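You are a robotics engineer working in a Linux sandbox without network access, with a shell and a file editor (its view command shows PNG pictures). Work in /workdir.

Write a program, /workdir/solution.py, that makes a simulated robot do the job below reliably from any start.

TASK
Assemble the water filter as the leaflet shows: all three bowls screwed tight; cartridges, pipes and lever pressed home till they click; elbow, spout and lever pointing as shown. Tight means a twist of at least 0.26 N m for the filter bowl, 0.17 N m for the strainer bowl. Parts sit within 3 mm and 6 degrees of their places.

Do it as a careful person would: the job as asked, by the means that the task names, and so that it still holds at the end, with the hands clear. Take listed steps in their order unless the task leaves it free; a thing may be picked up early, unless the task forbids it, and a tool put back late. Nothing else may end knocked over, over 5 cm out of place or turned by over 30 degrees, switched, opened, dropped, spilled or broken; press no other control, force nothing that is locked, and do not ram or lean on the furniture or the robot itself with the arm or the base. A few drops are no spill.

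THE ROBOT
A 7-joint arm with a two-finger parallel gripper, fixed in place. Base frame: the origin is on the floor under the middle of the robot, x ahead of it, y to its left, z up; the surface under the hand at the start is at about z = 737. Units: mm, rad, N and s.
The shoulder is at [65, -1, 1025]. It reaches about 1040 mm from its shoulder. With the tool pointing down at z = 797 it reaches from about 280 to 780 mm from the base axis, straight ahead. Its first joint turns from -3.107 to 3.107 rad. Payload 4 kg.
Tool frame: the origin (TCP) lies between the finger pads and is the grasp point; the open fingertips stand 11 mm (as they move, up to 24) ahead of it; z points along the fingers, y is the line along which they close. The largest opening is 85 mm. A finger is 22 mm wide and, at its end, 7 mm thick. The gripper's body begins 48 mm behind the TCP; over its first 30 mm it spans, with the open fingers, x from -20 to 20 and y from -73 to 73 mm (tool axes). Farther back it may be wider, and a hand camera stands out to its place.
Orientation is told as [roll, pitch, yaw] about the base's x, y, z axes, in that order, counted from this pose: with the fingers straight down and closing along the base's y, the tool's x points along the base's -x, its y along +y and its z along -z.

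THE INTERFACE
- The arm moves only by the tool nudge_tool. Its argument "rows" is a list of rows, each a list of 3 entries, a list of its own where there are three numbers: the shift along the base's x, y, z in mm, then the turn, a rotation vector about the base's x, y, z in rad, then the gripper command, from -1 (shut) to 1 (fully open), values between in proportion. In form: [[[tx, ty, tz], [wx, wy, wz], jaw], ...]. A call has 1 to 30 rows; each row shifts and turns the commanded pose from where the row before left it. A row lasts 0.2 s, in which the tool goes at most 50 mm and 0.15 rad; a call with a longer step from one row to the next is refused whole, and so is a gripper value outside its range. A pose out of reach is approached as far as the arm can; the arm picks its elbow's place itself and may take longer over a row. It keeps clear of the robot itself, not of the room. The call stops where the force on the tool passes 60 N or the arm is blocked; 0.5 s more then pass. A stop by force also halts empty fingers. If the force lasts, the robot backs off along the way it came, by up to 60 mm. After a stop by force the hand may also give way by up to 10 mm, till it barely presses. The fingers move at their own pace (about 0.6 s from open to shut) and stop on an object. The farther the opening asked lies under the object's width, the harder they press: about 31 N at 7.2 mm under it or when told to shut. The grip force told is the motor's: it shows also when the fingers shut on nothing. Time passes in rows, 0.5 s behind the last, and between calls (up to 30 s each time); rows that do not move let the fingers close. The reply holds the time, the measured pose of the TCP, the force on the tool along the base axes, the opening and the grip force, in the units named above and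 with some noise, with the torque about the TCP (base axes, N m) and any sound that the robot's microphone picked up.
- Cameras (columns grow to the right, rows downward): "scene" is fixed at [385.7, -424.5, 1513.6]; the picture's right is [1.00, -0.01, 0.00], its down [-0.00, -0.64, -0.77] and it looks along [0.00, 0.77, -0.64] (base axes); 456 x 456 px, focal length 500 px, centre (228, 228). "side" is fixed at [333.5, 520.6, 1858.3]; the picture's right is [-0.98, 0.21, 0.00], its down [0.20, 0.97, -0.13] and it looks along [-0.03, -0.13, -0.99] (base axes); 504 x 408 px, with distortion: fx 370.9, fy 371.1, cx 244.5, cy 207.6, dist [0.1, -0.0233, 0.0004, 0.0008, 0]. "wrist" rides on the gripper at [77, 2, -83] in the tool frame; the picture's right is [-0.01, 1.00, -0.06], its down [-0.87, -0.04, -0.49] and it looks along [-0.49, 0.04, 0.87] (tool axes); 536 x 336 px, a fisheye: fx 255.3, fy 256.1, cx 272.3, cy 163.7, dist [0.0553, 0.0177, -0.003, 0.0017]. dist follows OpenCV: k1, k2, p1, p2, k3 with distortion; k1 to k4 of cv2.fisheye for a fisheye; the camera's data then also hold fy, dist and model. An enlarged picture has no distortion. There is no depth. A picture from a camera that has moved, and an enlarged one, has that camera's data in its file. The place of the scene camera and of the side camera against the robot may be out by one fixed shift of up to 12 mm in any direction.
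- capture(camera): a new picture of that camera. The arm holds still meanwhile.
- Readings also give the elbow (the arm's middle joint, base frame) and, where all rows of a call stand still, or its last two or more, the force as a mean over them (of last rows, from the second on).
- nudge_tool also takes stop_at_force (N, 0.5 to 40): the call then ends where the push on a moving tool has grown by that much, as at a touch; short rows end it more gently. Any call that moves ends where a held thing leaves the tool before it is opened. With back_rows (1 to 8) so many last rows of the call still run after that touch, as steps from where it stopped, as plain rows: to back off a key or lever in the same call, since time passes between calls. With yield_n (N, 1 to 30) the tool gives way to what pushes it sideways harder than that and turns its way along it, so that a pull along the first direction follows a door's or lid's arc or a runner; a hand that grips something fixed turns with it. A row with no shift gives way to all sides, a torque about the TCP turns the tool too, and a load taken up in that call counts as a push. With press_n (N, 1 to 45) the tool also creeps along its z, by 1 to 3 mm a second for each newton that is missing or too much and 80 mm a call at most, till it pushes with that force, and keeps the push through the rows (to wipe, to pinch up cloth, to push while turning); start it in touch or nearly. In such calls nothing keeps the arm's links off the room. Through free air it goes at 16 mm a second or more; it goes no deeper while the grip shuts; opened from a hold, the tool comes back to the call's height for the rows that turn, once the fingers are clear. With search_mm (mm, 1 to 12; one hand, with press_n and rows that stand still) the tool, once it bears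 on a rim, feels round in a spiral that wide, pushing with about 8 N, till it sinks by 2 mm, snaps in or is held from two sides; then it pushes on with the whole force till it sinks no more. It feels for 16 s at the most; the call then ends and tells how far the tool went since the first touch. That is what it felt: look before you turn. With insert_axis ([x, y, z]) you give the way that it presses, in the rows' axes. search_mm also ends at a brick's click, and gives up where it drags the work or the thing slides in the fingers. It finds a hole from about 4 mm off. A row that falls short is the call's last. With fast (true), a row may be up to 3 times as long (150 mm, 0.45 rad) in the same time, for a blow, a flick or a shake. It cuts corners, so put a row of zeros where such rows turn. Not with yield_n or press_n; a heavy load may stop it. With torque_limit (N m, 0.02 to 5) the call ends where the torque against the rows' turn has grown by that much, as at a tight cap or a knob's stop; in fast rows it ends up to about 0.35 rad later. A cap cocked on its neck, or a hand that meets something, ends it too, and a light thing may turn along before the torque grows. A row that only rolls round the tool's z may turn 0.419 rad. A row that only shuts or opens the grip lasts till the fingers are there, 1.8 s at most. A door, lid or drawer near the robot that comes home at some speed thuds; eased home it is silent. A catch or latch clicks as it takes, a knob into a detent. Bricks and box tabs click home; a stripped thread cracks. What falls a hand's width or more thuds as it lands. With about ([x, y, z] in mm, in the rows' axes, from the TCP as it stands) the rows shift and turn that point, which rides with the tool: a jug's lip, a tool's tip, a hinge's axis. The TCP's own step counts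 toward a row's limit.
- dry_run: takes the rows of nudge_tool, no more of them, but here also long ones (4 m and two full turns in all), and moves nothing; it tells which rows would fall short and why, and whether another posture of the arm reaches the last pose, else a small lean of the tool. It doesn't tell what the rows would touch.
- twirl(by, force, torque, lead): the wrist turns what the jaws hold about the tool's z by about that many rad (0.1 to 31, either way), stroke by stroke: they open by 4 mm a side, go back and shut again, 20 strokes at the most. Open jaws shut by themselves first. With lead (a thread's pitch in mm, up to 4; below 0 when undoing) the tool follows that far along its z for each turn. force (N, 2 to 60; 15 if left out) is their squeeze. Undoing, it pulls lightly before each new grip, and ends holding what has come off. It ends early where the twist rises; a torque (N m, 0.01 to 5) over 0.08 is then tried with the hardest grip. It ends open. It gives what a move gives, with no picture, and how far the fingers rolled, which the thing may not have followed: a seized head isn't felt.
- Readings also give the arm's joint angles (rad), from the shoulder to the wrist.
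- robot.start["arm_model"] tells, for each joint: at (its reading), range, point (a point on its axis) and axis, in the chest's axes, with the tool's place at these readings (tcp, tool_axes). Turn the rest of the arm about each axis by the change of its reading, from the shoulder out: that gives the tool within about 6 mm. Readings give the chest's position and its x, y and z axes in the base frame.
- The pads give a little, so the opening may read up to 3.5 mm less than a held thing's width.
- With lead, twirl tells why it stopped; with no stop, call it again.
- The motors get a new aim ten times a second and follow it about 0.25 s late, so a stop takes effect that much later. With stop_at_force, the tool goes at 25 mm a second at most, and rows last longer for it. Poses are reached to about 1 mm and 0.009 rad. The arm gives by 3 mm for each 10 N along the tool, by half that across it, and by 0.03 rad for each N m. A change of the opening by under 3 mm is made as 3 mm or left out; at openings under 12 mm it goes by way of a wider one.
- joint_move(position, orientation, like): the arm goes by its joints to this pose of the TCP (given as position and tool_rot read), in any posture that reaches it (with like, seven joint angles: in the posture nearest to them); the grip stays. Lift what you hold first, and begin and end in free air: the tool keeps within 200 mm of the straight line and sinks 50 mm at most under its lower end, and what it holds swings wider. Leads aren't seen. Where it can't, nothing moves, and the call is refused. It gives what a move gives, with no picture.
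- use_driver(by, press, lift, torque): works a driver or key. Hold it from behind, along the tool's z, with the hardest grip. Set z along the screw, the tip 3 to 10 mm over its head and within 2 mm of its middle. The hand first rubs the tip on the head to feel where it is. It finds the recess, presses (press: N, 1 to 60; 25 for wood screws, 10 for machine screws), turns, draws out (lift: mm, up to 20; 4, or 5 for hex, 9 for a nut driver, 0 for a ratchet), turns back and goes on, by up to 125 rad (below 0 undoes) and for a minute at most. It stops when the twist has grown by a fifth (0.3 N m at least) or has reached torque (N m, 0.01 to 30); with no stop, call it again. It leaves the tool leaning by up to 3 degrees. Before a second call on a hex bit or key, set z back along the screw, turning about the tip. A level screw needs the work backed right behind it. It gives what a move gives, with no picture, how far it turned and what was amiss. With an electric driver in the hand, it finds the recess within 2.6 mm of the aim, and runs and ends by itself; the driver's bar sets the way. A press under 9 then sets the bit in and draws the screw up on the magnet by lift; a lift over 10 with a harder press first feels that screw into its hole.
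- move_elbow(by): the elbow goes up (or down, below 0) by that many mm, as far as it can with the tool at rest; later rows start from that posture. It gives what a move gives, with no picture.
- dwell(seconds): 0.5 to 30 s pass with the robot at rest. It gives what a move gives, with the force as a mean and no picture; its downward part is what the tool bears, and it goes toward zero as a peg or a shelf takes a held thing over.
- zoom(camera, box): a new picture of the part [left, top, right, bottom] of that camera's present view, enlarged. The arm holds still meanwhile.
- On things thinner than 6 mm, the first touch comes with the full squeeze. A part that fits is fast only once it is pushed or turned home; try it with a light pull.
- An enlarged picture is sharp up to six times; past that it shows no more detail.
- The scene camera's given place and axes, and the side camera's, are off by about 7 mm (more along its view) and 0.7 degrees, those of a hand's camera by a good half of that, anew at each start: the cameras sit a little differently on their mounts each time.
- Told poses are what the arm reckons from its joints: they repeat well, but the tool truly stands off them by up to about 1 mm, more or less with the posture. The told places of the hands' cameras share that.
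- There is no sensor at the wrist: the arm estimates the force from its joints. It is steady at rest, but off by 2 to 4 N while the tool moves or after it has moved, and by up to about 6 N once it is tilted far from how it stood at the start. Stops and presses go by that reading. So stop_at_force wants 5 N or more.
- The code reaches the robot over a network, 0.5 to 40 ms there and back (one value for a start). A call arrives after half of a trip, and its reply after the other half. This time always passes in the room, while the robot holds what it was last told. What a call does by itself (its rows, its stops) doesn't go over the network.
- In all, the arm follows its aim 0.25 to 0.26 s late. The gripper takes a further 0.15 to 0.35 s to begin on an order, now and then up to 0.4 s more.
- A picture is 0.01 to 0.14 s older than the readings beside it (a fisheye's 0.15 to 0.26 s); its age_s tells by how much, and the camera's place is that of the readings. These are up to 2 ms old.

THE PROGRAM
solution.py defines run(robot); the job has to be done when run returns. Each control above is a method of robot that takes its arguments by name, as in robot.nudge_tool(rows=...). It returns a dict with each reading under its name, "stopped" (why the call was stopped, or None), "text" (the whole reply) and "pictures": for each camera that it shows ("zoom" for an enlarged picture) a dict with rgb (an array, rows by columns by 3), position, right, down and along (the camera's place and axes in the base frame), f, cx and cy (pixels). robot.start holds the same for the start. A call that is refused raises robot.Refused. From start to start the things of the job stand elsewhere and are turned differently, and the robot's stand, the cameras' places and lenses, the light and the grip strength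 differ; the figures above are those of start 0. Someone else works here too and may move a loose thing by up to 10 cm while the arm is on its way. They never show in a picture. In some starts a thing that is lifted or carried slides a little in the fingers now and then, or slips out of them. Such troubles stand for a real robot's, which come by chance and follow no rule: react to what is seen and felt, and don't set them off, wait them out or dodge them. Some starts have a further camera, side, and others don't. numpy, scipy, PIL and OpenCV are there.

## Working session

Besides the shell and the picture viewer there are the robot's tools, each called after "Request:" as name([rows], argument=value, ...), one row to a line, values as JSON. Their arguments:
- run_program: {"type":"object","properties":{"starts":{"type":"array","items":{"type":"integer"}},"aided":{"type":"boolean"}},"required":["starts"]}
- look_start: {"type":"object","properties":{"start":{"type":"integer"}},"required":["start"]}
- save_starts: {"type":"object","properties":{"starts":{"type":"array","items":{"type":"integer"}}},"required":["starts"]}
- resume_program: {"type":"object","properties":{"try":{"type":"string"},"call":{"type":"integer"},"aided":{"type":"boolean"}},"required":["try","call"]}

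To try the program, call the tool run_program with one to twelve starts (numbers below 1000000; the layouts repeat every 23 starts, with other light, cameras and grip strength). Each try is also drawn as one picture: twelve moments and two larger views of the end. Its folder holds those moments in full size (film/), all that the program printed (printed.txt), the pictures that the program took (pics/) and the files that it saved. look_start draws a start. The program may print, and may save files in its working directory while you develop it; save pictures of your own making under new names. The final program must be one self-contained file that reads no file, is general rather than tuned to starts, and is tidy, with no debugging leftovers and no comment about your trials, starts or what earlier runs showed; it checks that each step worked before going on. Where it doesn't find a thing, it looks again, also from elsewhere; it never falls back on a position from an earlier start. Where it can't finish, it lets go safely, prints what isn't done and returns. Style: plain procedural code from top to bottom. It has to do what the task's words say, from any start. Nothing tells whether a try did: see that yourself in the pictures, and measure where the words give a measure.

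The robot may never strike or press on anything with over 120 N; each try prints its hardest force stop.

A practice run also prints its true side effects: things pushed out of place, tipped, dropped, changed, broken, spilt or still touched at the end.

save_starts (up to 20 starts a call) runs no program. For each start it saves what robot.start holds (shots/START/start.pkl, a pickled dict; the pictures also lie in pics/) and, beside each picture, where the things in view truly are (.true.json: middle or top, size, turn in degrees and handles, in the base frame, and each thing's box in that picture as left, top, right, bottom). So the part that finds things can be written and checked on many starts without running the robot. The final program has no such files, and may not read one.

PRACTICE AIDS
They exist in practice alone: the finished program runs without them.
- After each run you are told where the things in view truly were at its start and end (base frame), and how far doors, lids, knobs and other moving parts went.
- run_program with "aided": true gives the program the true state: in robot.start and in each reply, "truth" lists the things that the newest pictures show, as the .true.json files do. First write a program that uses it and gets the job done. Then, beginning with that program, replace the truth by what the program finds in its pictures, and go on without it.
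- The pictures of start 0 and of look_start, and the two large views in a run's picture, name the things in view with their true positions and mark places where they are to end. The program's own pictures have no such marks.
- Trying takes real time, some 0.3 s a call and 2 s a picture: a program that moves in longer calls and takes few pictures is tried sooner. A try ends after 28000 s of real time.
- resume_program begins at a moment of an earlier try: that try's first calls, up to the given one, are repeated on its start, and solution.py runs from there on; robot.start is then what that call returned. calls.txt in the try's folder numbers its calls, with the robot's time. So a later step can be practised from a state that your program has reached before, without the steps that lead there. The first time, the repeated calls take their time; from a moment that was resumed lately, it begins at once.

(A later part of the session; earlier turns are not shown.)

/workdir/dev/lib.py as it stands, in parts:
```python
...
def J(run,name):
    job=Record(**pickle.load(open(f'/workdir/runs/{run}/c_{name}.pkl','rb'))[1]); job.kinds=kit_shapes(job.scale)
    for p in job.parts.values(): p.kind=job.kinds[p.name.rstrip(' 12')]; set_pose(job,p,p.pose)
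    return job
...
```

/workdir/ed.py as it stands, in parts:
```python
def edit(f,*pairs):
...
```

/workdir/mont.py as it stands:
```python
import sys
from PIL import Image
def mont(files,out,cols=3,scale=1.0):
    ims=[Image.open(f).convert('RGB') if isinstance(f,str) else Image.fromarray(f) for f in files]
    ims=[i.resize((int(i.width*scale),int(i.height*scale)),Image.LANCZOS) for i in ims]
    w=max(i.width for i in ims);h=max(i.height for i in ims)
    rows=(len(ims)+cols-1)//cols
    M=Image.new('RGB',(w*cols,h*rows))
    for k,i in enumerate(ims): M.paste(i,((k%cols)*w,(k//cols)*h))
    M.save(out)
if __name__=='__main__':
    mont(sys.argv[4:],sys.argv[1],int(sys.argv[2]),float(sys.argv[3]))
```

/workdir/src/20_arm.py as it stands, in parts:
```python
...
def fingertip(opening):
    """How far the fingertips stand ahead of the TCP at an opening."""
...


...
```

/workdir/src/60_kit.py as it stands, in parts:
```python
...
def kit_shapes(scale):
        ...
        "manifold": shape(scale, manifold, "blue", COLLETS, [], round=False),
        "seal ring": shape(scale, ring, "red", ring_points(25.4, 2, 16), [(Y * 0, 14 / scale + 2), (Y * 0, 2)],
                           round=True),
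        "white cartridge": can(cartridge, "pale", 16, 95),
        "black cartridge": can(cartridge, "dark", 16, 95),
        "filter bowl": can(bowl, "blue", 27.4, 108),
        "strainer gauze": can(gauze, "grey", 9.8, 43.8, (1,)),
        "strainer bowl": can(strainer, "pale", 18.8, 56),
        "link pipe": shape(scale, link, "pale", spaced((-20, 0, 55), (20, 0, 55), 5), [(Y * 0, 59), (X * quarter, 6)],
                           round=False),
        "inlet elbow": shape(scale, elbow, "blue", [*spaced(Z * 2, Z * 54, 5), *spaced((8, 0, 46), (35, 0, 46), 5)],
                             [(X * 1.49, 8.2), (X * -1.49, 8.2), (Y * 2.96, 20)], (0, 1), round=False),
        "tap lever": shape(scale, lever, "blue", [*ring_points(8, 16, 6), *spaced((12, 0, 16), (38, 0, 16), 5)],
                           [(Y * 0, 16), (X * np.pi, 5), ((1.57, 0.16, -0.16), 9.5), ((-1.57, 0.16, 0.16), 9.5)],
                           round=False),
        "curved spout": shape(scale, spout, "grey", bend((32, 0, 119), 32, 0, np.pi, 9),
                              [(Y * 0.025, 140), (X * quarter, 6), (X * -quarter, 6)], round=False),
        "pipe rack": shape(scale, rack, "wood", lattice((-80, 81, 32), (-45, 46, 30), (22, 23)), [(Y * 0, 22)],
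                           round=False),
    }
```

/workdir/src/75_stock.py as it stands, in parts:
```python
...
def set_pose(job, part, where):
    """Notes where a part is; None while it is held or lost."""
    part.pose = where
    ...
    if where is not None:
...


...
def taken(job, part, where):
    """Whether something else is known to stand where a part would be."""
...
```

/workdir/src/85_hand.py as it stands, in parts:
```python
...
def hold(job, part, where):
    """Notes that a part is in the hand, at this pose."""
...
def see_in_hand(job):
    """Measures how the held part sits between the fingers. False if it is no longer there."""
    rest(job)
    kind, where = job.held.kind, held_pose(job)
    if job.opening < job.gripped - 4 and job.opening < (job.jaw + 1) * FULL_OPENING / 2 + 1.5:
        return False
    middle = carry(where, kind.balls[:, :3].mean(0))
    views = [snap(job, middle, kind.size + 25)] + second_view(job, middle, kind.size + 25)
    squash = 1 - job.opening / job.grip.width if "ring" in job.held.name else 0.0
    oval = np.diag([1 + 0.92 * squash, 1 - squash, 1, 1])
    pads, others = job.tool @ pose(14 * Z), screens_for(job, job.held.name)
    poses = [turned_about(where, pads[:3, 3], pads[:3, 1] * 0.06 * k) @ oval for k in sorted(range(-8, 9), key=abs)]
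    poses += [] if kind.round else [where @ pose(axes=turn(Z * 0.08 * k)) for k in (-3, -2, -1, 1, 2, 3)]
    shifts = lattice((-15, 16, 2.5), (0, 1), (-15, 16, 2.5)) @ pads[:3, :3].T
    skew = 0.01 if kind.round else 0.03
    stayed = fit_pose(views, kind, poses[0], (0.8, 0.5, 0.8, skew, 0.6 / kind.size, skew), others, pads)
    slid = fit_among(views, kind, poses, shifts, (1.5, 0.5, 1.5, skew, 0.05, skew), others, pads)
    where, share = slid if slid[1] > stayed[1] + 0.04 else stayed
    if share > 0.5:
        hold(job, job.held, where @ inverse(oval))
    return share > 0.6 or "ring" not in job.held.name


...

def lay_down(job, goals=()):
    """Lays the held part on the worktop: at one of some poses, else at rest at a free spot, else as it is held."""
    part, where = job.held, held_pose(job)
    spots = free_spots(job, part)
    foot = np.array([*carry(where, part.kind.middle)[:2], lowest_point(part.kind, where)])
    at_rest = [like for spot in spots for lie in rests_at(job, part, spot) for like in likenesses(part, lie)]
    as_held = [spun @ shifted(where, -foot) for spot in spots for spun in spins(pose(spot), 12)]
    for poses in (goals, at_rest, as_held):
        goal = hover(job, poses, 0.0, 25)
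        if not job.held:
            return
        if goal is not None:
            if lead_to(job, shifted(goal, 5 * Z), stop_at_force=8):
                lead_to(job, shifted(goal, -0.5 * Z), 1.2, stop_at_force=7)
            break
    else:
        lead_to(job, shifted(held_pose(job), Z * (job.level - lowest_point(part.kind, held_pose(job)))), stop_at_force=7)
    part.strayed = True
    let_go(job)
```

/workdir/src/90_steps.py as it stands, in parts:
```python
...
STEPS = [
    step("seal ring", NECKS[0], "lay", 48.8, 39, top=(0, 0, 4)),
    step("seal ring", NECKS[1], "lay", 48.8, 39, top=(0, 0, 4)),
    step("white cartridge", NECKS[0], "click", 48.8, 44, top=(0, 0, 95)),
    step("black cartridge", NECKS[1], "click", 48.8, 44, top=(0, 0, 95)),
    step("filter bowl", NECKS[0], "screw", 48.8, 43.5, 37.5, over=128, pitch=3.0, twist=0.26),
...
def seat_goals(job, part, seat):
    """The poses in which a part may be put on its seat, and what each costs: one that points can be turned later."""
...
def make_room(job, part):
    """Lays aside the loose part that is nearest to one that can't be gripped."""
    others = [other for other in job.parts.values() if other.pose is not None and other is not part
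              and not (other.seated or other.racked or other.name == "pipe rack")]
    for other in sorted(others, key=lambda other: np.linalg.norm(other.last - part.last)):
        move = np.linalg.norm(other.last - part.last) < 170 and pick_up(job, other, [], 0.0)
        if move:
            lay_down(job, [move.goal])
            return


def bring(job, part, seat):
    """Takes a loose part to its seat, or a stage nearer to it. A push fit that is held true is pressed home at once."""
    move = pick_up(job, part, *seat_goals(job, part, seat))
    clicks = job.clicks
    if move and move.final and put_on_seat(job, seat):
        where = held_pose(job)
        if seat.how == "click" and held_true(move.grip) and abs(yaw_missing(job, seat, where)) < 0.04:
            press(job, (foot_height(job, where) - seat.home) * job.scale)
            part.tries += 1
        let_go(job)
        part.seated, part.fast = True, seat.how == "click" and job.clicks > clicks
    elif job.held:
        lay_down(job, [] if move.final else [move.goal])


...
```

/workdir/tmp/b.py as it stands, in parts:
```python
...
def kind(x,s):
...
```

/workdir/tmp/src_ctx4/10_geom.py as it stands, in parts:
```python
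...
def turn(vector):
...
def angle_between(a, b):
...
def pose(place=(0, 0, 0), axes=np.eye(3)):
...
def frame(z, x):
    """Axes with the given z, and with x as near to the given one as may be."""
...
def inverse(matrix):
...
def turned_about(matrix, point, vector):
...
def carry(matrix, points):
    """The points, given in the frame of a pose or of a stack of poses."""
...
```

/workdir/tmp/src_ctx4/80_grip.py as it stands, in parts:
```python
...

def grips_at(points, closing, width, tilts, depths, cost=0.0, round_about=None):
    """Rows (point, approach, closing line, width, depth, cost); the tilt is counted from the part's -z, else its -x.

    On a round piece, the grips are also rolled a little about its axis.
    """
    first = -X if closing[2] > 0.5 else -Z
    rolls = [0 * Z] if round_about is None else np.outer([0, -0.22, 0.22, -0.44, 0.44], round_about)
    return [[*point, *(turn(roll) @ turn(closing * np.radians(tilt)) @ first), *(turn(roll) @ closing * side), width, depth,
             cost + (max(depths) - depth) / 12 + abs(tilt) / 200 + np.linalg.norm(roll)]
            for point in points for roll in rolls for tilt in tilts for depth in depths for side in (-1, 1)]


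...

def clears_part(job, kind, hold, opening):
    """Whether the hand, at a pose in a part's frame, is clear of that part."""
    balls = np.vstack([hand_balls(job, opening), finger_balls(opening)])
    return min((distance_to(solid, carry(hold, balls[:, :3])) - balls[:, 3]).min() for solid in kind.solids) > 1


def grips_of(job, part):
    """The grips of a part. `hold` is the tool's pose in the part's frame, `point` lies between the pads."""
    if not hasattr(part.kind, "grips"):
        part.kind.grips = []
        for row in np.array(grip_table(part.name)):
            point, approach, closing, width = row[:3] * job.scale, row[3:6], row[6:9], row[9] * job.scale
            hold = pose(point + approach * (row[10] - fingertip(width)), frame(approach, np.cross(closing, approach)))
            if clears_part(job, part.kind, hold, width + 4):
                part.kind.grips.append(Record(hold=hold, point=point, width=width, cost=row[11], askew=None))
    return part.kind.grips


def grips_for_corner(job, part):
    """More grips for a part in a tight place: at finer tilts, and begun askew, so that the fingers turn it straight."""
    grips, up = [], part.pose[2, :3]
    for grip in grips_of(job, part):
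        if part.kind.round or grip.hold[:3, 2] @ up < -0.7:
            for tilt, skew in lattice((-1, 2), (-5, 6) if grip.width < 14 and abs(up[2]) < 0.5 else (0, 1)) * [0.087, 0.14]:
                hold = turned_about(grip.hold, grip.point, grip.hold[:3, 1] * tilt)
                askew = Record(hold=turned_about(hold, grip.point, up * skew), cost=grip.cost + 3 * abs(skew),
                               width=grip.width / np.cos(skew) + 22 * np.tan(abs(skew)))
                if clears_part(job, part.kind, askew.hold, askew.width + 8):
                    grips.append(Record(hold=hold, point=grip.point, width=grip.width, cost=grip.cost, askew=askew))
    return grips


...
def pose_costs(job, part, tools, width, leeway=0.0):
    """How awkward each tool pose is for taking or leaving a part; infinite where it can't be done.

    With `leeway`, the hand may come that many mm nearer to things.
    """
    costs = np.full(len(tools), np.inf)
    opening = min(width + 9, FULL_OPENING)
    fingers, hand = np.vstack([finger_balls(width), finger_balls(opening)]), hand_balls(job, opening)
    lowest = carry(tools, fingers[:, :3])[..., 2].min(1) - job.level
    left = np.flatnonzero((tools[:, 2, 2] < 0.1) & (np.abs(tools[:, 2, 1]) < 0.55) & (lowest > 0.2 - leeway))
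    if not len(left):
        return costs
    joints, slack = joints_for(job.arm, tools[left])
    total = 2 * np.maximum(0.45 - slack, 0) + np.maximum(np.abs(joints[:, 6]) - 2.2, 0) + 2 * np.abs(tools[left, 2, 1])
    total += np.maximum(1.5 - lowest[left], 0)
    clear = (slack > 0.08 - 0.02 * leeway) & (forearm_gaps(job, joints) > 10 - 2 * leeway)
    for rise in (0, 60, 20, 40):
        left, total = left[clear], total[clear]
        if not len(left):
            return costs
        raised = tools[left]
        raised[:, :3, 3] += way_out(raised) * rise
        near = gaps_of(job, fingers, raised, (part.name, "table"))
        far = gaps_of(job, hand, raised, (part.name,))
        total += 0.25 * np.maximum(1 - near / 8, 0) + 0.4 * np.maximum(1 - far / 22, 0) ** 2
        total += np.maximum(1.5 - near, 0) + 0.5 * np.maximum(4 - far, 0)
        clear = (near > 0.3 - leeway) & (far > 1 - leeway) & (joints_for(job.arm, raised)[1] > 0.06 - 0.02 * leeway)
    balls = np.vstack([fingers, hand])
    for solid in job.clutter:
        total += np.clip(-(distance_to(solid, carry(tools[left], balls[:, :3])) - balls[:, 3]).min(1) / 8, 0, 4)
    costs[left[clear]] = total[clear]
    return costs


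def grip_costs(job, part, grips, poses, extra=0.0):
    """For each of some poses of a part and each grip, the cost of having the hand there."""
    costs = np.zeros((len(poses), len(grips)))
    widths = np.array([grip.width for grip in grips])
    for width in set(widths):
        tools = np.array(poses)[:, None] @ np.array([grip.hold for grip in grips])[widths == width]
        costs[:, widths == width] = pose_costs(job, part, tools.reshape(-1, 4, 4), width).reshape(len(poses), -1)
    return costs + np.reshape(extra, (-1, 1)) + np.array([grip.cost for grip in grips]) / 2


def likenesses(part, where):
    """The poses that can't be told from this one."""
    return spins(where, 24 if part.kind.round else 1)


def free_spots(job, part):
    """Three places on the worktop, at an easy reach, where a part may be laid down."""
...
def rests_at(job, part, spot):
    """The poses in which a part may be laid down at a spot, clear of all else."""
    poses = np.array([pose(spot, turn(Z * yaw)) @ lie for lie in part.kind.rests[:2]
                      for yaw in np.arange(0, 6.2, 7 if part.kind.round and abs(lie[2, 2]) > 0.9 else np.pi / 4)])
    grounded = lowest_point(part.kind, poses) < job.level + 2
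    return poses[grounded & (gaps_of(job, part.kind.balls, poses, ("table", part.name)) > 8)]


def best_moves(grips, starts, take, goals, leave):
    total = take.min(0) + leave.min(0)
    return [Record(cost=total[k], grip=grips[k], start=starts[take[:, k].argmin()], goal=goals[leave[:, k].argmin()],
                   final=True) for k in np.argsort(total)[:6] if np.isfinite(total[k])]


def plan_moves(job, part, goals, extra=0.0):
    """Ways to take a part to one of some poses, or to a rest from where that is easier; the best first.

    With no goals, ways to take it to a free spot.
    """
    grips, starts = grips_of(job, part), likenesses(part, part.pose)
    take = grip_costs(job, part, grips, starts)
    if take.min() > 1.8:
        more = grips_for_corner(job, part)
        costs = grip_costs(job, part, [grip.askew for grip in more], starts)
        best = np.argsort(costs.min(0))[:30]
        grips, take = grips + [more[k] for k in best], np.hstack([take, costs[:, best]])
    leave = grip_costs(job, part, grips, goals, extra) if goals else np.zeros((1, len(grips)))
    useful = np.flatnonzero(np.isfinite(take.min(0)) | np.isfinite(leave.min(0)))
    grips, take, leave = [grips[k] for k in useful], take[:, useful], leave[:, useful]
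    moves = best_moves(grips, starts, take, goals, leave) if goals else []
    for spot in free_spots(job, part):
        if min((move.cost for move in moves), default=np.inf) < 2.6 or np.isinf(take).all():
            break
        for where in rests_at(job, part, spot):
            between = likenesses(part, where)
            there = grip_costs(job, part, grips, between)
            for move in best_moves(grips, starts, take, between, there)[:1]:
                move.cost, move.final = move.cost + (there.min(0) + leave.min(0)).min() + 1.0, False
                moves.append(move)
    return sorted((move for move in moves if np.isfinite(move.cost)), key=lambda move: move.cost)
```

```bash
cd /workdir && cat > tmp/e.py <<'E'
exec(open('ed.py').read())
edit('src/60_kit.py',
('''[(Y * 0, 16), (X * np.pi, 5), ((1.57, 0.16, -0.16), 9.5), ((-1.57, 0.16, 0.16), 9.5)],
                           round=False),''','''[(Y * 0, 16), (X * quarter, 11.9), (X * -quarter, 11.9), (X * np.pi, 5)], round=False),'''),
('[(Y * 0, 59), (X * quarter, 6)],\n                           round','\n                           [(Y * 0, 59), (X * quarter, 6), (X * -quarter, 6)], round'),
('5), \n','5),\n'))
edit('src/80_grip.py',
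(('def grips_at','def clears_part'),'''def grips_at(points, closing, width, tilts, depths, cost=0.0, rolls=(0 * Z,), corners=()):
    """Rows (point, approach, closing line, width, depth, offset, cost); the tilt counts from the part's -z, else its -x.

    The point lies a depth behind the middle of the fingertips, or as far inside one of their `corners`, which lets
    tilted fingers reach a part that lies low. On a round piece, the grips are also turned by the `rolls`.
    """
    first = -X if closing[2] > 0.5 else -Z
    bites = [(depth, 0) for depth in depths] + [(depth, side * (11 - depth)) for depth in corners for side in (-1, 1)]
    axes = [(turn(roll) @ turn(closing * np.radians(tilt)) @ first, turn(roll) @ closing, abs(tilt) / 200 + np.linalg.norm(roll))
            for roll in rolls for tilt in tilts]
    return [[*point, *approach, *(line * side), width, depth, offset,
             cost + skew + (max(depths) - depth + abs(offset) / 3) / 12 + 0.3 * max(3 - depth, 0)]
            for point in points for approach, line, skew in axes for depth, offset in bites for side in (-1, 1)]


def grip_table(name):
    fan, both_ways = range(0, 181, 15), range(-180, 180, 15)
    slight, full = np.c_[[0, -0.22, 0.22, -0.44, 0.44]], np.c_[[0, -0.25, 0.25, -0.6, 0.6, -1.1, 1.1, 1.57]]
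    if "ring" in name:
        return (grips_at([Z * 2], Y, 56.2, [0, 12, 24, 45, 70], [1, 2, 3, 4])
                + grips_at([(0, 24.1, 2)], Y, 8, [-15, 0, 15], [1, 2, 3, 4], 1.5, slight * X, [1.5]))
    if "cartridge" in name:
        return grips_at([Z * 22, Z * 48, Z * 62, Z * 76], Y, 31.2, fan, [5, 9, 13])
    if "filter bowl" in name:
        return grips_at([Z * 30, Z * 54, Z * 70, Z * 86], Y, 53.4, fan, [10, 17])
    if "strainer bowl" in name:
        return grips_at([Z * 30, Z * 40], Y, 36.6, fan, [6, 10, 14]) + grips_at([Z * 27], Z, 54, [0], [8], 1.0)
    if "gauze" in name:
        return (grips_at([Z * 14, Z * 32], Y, 19.6, fan, [4, 7], corners=[5])
                + grips_at([Z * 22], Z, 44, [0], [1, 5], 1.0, corners=[5]))
    if "link" in name:
        return (grips_at([Z * 56], Y, 12, range(-45, 46, 15), [6, 9])
                + grips_at([Z * 36], X, 68, both_ways, [4], 1.0, corners=[3])
                + grips_at([Z * 56], Z, 12, both_ways, [4], 1.0, full * X, [3])
                + grips_at([(-28, 0, 25), (28, 0, 25)], X, 12, both_ways, [4], 2.0, full * Z, [3]))
    if "elbow" in name:
        return (grips_at([Z * 46], Y, 18, range(-45, 46, 15), [9], 0.0, slight * Z)
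                + grips_at([(14.1, 0, 46)], X, 46.2, both_ways, [3, 6], 0.3, corners=[5])
                + grips_at([Z * 12, Z * 24], X, 11.6, both_ways, [1, 4], 0.8, full * Z, [3])
                + grips_at([(29, 0, 46)], Z, 10.6, both_ways, [1, 5], 0.8, full * X, [4]))
    if "lever" in name:
        return (grips_at([Z * 12], Y, 23.8, both_ways, [3, 7], 0.0, np.outer(range(-4, 5), Z / 4))
                + grips_at([(13.9, 0, 16)], X, 51.6, both_ways, [3, 8], 1.0, slight[:3] * Z, [2.5, 5])
                + grips_at([Z * 10.5], Z, 21, both_ways, [3, 7], 2.0))
    return (grips_at([(2, 0, 122)], Y, 12, range(-30, 91, 15), [14])
            + grips_at([(8.8, 0, 141)], Y, 12, range(-15, 91, 15), [11], 0.5)
            + grips_at([(36, 0, 150)], Y, 12, range(-60, 61, 15), [8], 1.5, slight * X)
            + grips_at([Z * 50, Z * 100], X, 12, both_ways, [4], 3.0, full * Z, [3])
            + grips_at([(36, 0, 150)], Z, 12, both_ways, [4], 3.0, slight * X, [3]))


'''),
('''            hold = pose(point + approach * (row[10] - fingertip(width)), frame(approach, np.cross(closing, approach)))
''','''            hold = pose(point, frame(approach, np.cross(closing, approach))) @ pose((row[11], 0, row[10] - fingertip(width)))
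'''),('cost=row[11]','cost=row[12]'),
('(lowest > 0.2 - leeway))','(lowest > 0.2 - min(leeway, 1.5)))'),
('''(slack > 0.08 - 0.02 * leeway)''','''(slack > max(0.08 - 0.02 * leeway, 0.03))'''),
('''[1] > 0.06 - 0.02 * leeway)''','''[1] > max(0.06 - 0.02 * leeway, 0.02))'''),
(('def grip_costs','def likenesses'),'''def grip_costs(job, part, grips, poses, extra=0.0, leeway=0.0):
    """For each of some poses of a part and each grip, the cost of having the hand there."""
    costs = np.zeros((len(poses), len(grips)))
    widths = np.array([grip.width for grip in grips])
    for width in set(widths):
        tools = np.array(poses)[:, None] @ np.array([grip.hold for grip in grips])[widths == width]
        costs[:, widths == width] = pose_costs(job, part, tools.reshape(-1, 4, 4), width, leeway).reshape(len(poses), -1)
    return costs + np.reshape(extra, (-1, 1)) + np.array([grip.cost for grip in grips]) / 2


'''),
('part.kind.rests[:2]','part.kind.rests[:2 if part.kind.round else 3]'),
('''    for grip in grips_of(job, part):
        if part.kind.round or grip.hold[:3, 2] @ up < -0.7:
''','''    for grip in grips_of(job, part):
        if part.kind.round or grip.hold[:3, 2] @ up < -0.7 and abs(grip.hold[:3, 1] @ up) < 0.55:
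'''),
(('def plan_moves',None),'''def plan_moves(job, part, goals, extra=0.0):
    """Ways to take a part to one of some poses, or to a rest from where that is easier; the best first.

    Failing those, or with no goals, ways just to get it out of where it lies.
    """
    grips, starts = grips_of(job, part), likenesses(part, part.pose)
    take = grip_costs(job, part, grips, starts)
    more = grips_for_corner(job, part) if take.min() > 1.8 else []
    for leeway in (0, 3, 7) if more else ():
        costs = grip_costs(job, part, [grip.askew for grip in more], starts, 0.0, leeway)
        best = np.argsort(costs.min(0))[:30]
        grips, take = grips + [more[k] for k in best], np.hstack([take, costs[:, best]])
        if np.isfinite(take.min()):
            break
    leave = np.full((len(goals), len(grips)), np.nan) if goals else np.zeros((1, len(grips)))

    def leaving(taking):
        """The costs at the goals, worked out only for the grips that can be taken."""
        new = np.flatnonzero(np.isfinite(taking.min(0)) & np.isnan(leave[0]))
        if len(new):
            leave[:, new] = grip_costs(job, part, [grips[k] for k in new], goals, extra)
        return np.where(np.isnan(leave), np.inf, leave)

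    moves = best_moves(grips, starts, take, goals, leaving(take), True) if goals else []
    for spot in free_spots(job, part):
        if min((move.cost for move in moves), default=np.inf) < 2.6 or np.isinf(take).all():
            break
        for where in rests_at(job, part, spot):
            between = likenesses(part, where)
            there = grip_costs(job, part, grips, between)
            onward = min((there.min(0) + leaving(there).min(0)).min(), 8.0) + 1.0
            moves += best_moves(grips, starts, take, between, there + onward, False)[:1]
    moves = moves or best_moves(grips, starts, take, [None], np.zeros((1, len(grips))), False)
    return sorted(moves, key=lambda move: move.cost)

'''),
('def best_moves(grips, starts, take, goals, leave):','def best_moves(grips, starts, take, goals, leave, final):'),('final=True)','final=final)'))
edit('src/85_hand.py',
('''def lay_down(job, goals=()):
    """Lays the held part on the worktop: at one of some poses, else at rest at a free spot, else as it is held."""''','''def lay_down(job, planned=None):
    """Lays the held part on the worktop: at a planned pose, else at rest at a free spot, else as it is held."""'''),
('for poses in (goals, at_rest, as_held):','for poses in ([] if planned is None else [planned], at_rest, as_held):'),
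('''squash = 1 - job.opening / job.grip.width if "ring" in job.held.name else 0.0''','''squash = (job.grip.width - job.opening) / 56 if "ring" in job.held.name and job.opening > 30 else 0.0'''))
edit('src/90_steps.py',('lay_down(job, [move.goal])','lay_down(job, move.goal)'),('lay_down(job, [] if move.final else [move.goal])','lay_down(job, None if move.final else move.goal)'))
E
python tmp/e.py; grep -n 'set_leaflet(' src/*.py; cat > dev/t_resc.py <<'E'
exec(open('/workdir/dev/lib.py').read())
cases=pickle.load(open('/workdir/tmp/cases.pkl','rb'))
want=[a.split(':') for a in sys.argv[1:]]
for c in cases:
    if [c['run'].split('start')[1],str(c['k'])] not in want: continue
    job=J(c['run'],str(c['k'])); part=job.parts[c['name']]; part.racked=False
    q,_,w=max((f[2] for f in c['fits']),key=lambda f:f[0])
    if 'ring' in part.name and w[2,2]<0: w=turned_about(w,carry(w,part.kind.middle),w[:3,0]*np.pi)
    out=[]
    for _ in range(4):
        set_pose(job,part,w); t=time.time(); m=plan_moves(job,part,*seat_goals(job,part,STEPS[c['k']]))
        if not m: out.append('NOPLAN'); break
        m=m[0]; out.append('%s%.1f w%.0f lean%.0f %.0fs'%('P' if m.final else 'p',m.cost,m.grip.width,np.degrees(angle_between((m.start@m.grip.hold)[:3,2],-Z)),time.time()-t))
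        if m.final or m.goal is None: break
        w=m.goal
    print(c['run'],c['k'],c['name'],'q%.2f'%q,out,flush=True)
E
export OMP_NUM_THREADS=1; (timeout 560 python dev/t_resc.py 10:8 10:10 11:0 25:8 25:10 6:1 9:0 > tmp/o1 2>&1 &); timeout 560 python dev/t_resc.py 11:8 11:10 26:8 6:9 9:8 9:4 > tmp/o2 2>&1; sleep 5; cat tmp/o1 tmp/o2
```

```text
src/50_room.py:180:def set_leaflet(job, face, width, spare):
src/50_room.py:208:    set_leaflet(job, job.worktop @ pose(80 * Y, turn(X * (np.pi / 2 - LEAFLET_LEAN))), 440, 20)
src/50_room.py:221:    set_leaflet(job, *find_leaflet(job, view), 2)
019_start10 8 link pipe q0.54 ['P4.6 w12 lean15 20s']
019_start10 10 tap lever q0.75 ['p11.6 w20 lean1 37s', 'p10.6 w50 lean0 38s', 'p3.3 w50 lean45 38s', 'P0.4 w23 lean0 12s']
019_start11 0 seal ring 1 q0.87 ['P0.1 w59 lean6 6s']
019_start25 8 link pipe q0.83 ['p6.4 w70 lean44 18s', 'P2.4 w70 lean45 0s']
019_start25 10 tap lever q0.87 ['p0.7 w25 lean15 45s']
019_start6 1 seal ring 2 q0.90 ['P0.5 w58 lean4 5s']
019_start9 0 seal ring 1 q0.89 ['P0.6 w56 lean15 3s']
019_start11 8 link pipe q0.79 ['p4.9 w12 lean24 18s', 'P2.4 w71 lean45 0s']
019_start11 10 tap lever q0.70 ['P9.0 w54 lean9 41s']
019_start26 8 link pipe q0.68 ['p5.1 w67 lean0 20s', 'P2.3 w67 lean45 0s']
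019_start6 9 inlet elbow q0.73 ['p14.7 w11 lean18 84s', 'P1.3 w47 lean55 1s']
019_start9 4 filter bowl 1 q0.88 ['p18.6 w53 lean16 23s', 'P0.3 w53 lean30 1s']
019_start9 8 link pipe q0.71 ['P10.1 w68 lean0 31s']
```

```bash
cd /workdir && sed -i 's/part.kind.rests\[:2 if part.kind.round else 3\]/part.kind.rests[:2 if part.kind.round else None]/' src/80_grip.py && cat > tmp/t.py <<'E'
exec(open('/workdir/dev/lib.py').read())
job=J('019_start25','10'); part=job.parts['tap lever']; grips=grips_of(job,part); print(len(grips))
goals,extra=seat_goals(job,part,STEPS[10])
for spot in free_spots(job,part):
    R=rests_at(job,part,spot); C=np.array([grip_costs(job,part,grips,[w])[0] for w in R]); ks=np.array([[np.allclose(w[2,:3],r[2,:3]) for r in part.kind.rests].index(True) for w in R])
    print('spot',carry(inverse(job.manifold),spot).round(),ks)
    for a,b in ((3,1),(3,2),(1,0),(2,0)): print(a,b,(C[ks==a]+C[ks==b].min(0)).min(1).round(1))
E
OMP_NUM_THREADS=1 python tmp/t.py
```

```text
1496
spot [ 240. -106.    0.] [0 0 0 0 0 0 0 0 1 1 1 1 1 1 1 1 2 2 2 2 2 2 2 2 3 3 3 3 3 3 3 3]
3 1 [4.3 inf inf inf inf inf inf inf]
3 2 [inf inf inf inf 4.3 inf inf inf]
1 0 [2.1 2.3 2.6 2.5 2.9 2.3 3.3 3. ]
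2 0 [2.4 2.3 3.3 3.  2.2 2.3 2.6 2.5]
spot [ 330. -106.    0.] [0 0 0 0 0 0 0 0 1 1 1 1 1 1 1 1 2 2 2 2 2 2 2 2 3 3 3 3 3 3 3 3]
3 1 [4.  inf inf inf inf 4.5 inf inf]
3 2 [inf 4.5 inf inf 4.  inf inf inf]
1 0 [1.9 2.1 inf inf 2.  2.1 3.2 2.6]
2 0 [2.  2.1 3.1 2.6 1.9 2.1 inf inf]
spot [-285.   46.    0.] [0 0 0 0 0 0 0 0 1 1 1 1 1 1 1 1 2 2 2 2 2 2 2 2 3 3 3 3 3 3 3 3]
3 1 [inf inf inf inf inf inf 5.3 inf]
3 2 [inf inf 4.8 inf inf inf inf inf]
1 0 [3.5 2.5 inf inf inf inf 2.  2.7]
2 0 [inf inf 1.9 2.8 3.4 2.3 inf inf]
```

```bash
cd /workdir && ls && wc -l src/*.py
```

```text
__pycache__
base.py
build.sh
dev
ed.py
lg.sh
mont.py
ortho0.py
pics
resume.sh
runs
shots
solution.py
src
start0
t1.py
tmp
   144 src/10_geom.py
   256 src/20_arm.py
    96 src/30_camera.py
    67 src/40_edges.py
   232 src/50_room.py
   109 src/60_kit.py
   220 src/70_find.py
   212 src/75_stock.py
   205 src/80_grip.py
   170 src/85_hand.py
   377 src/90_steps.py
  2088 total
```

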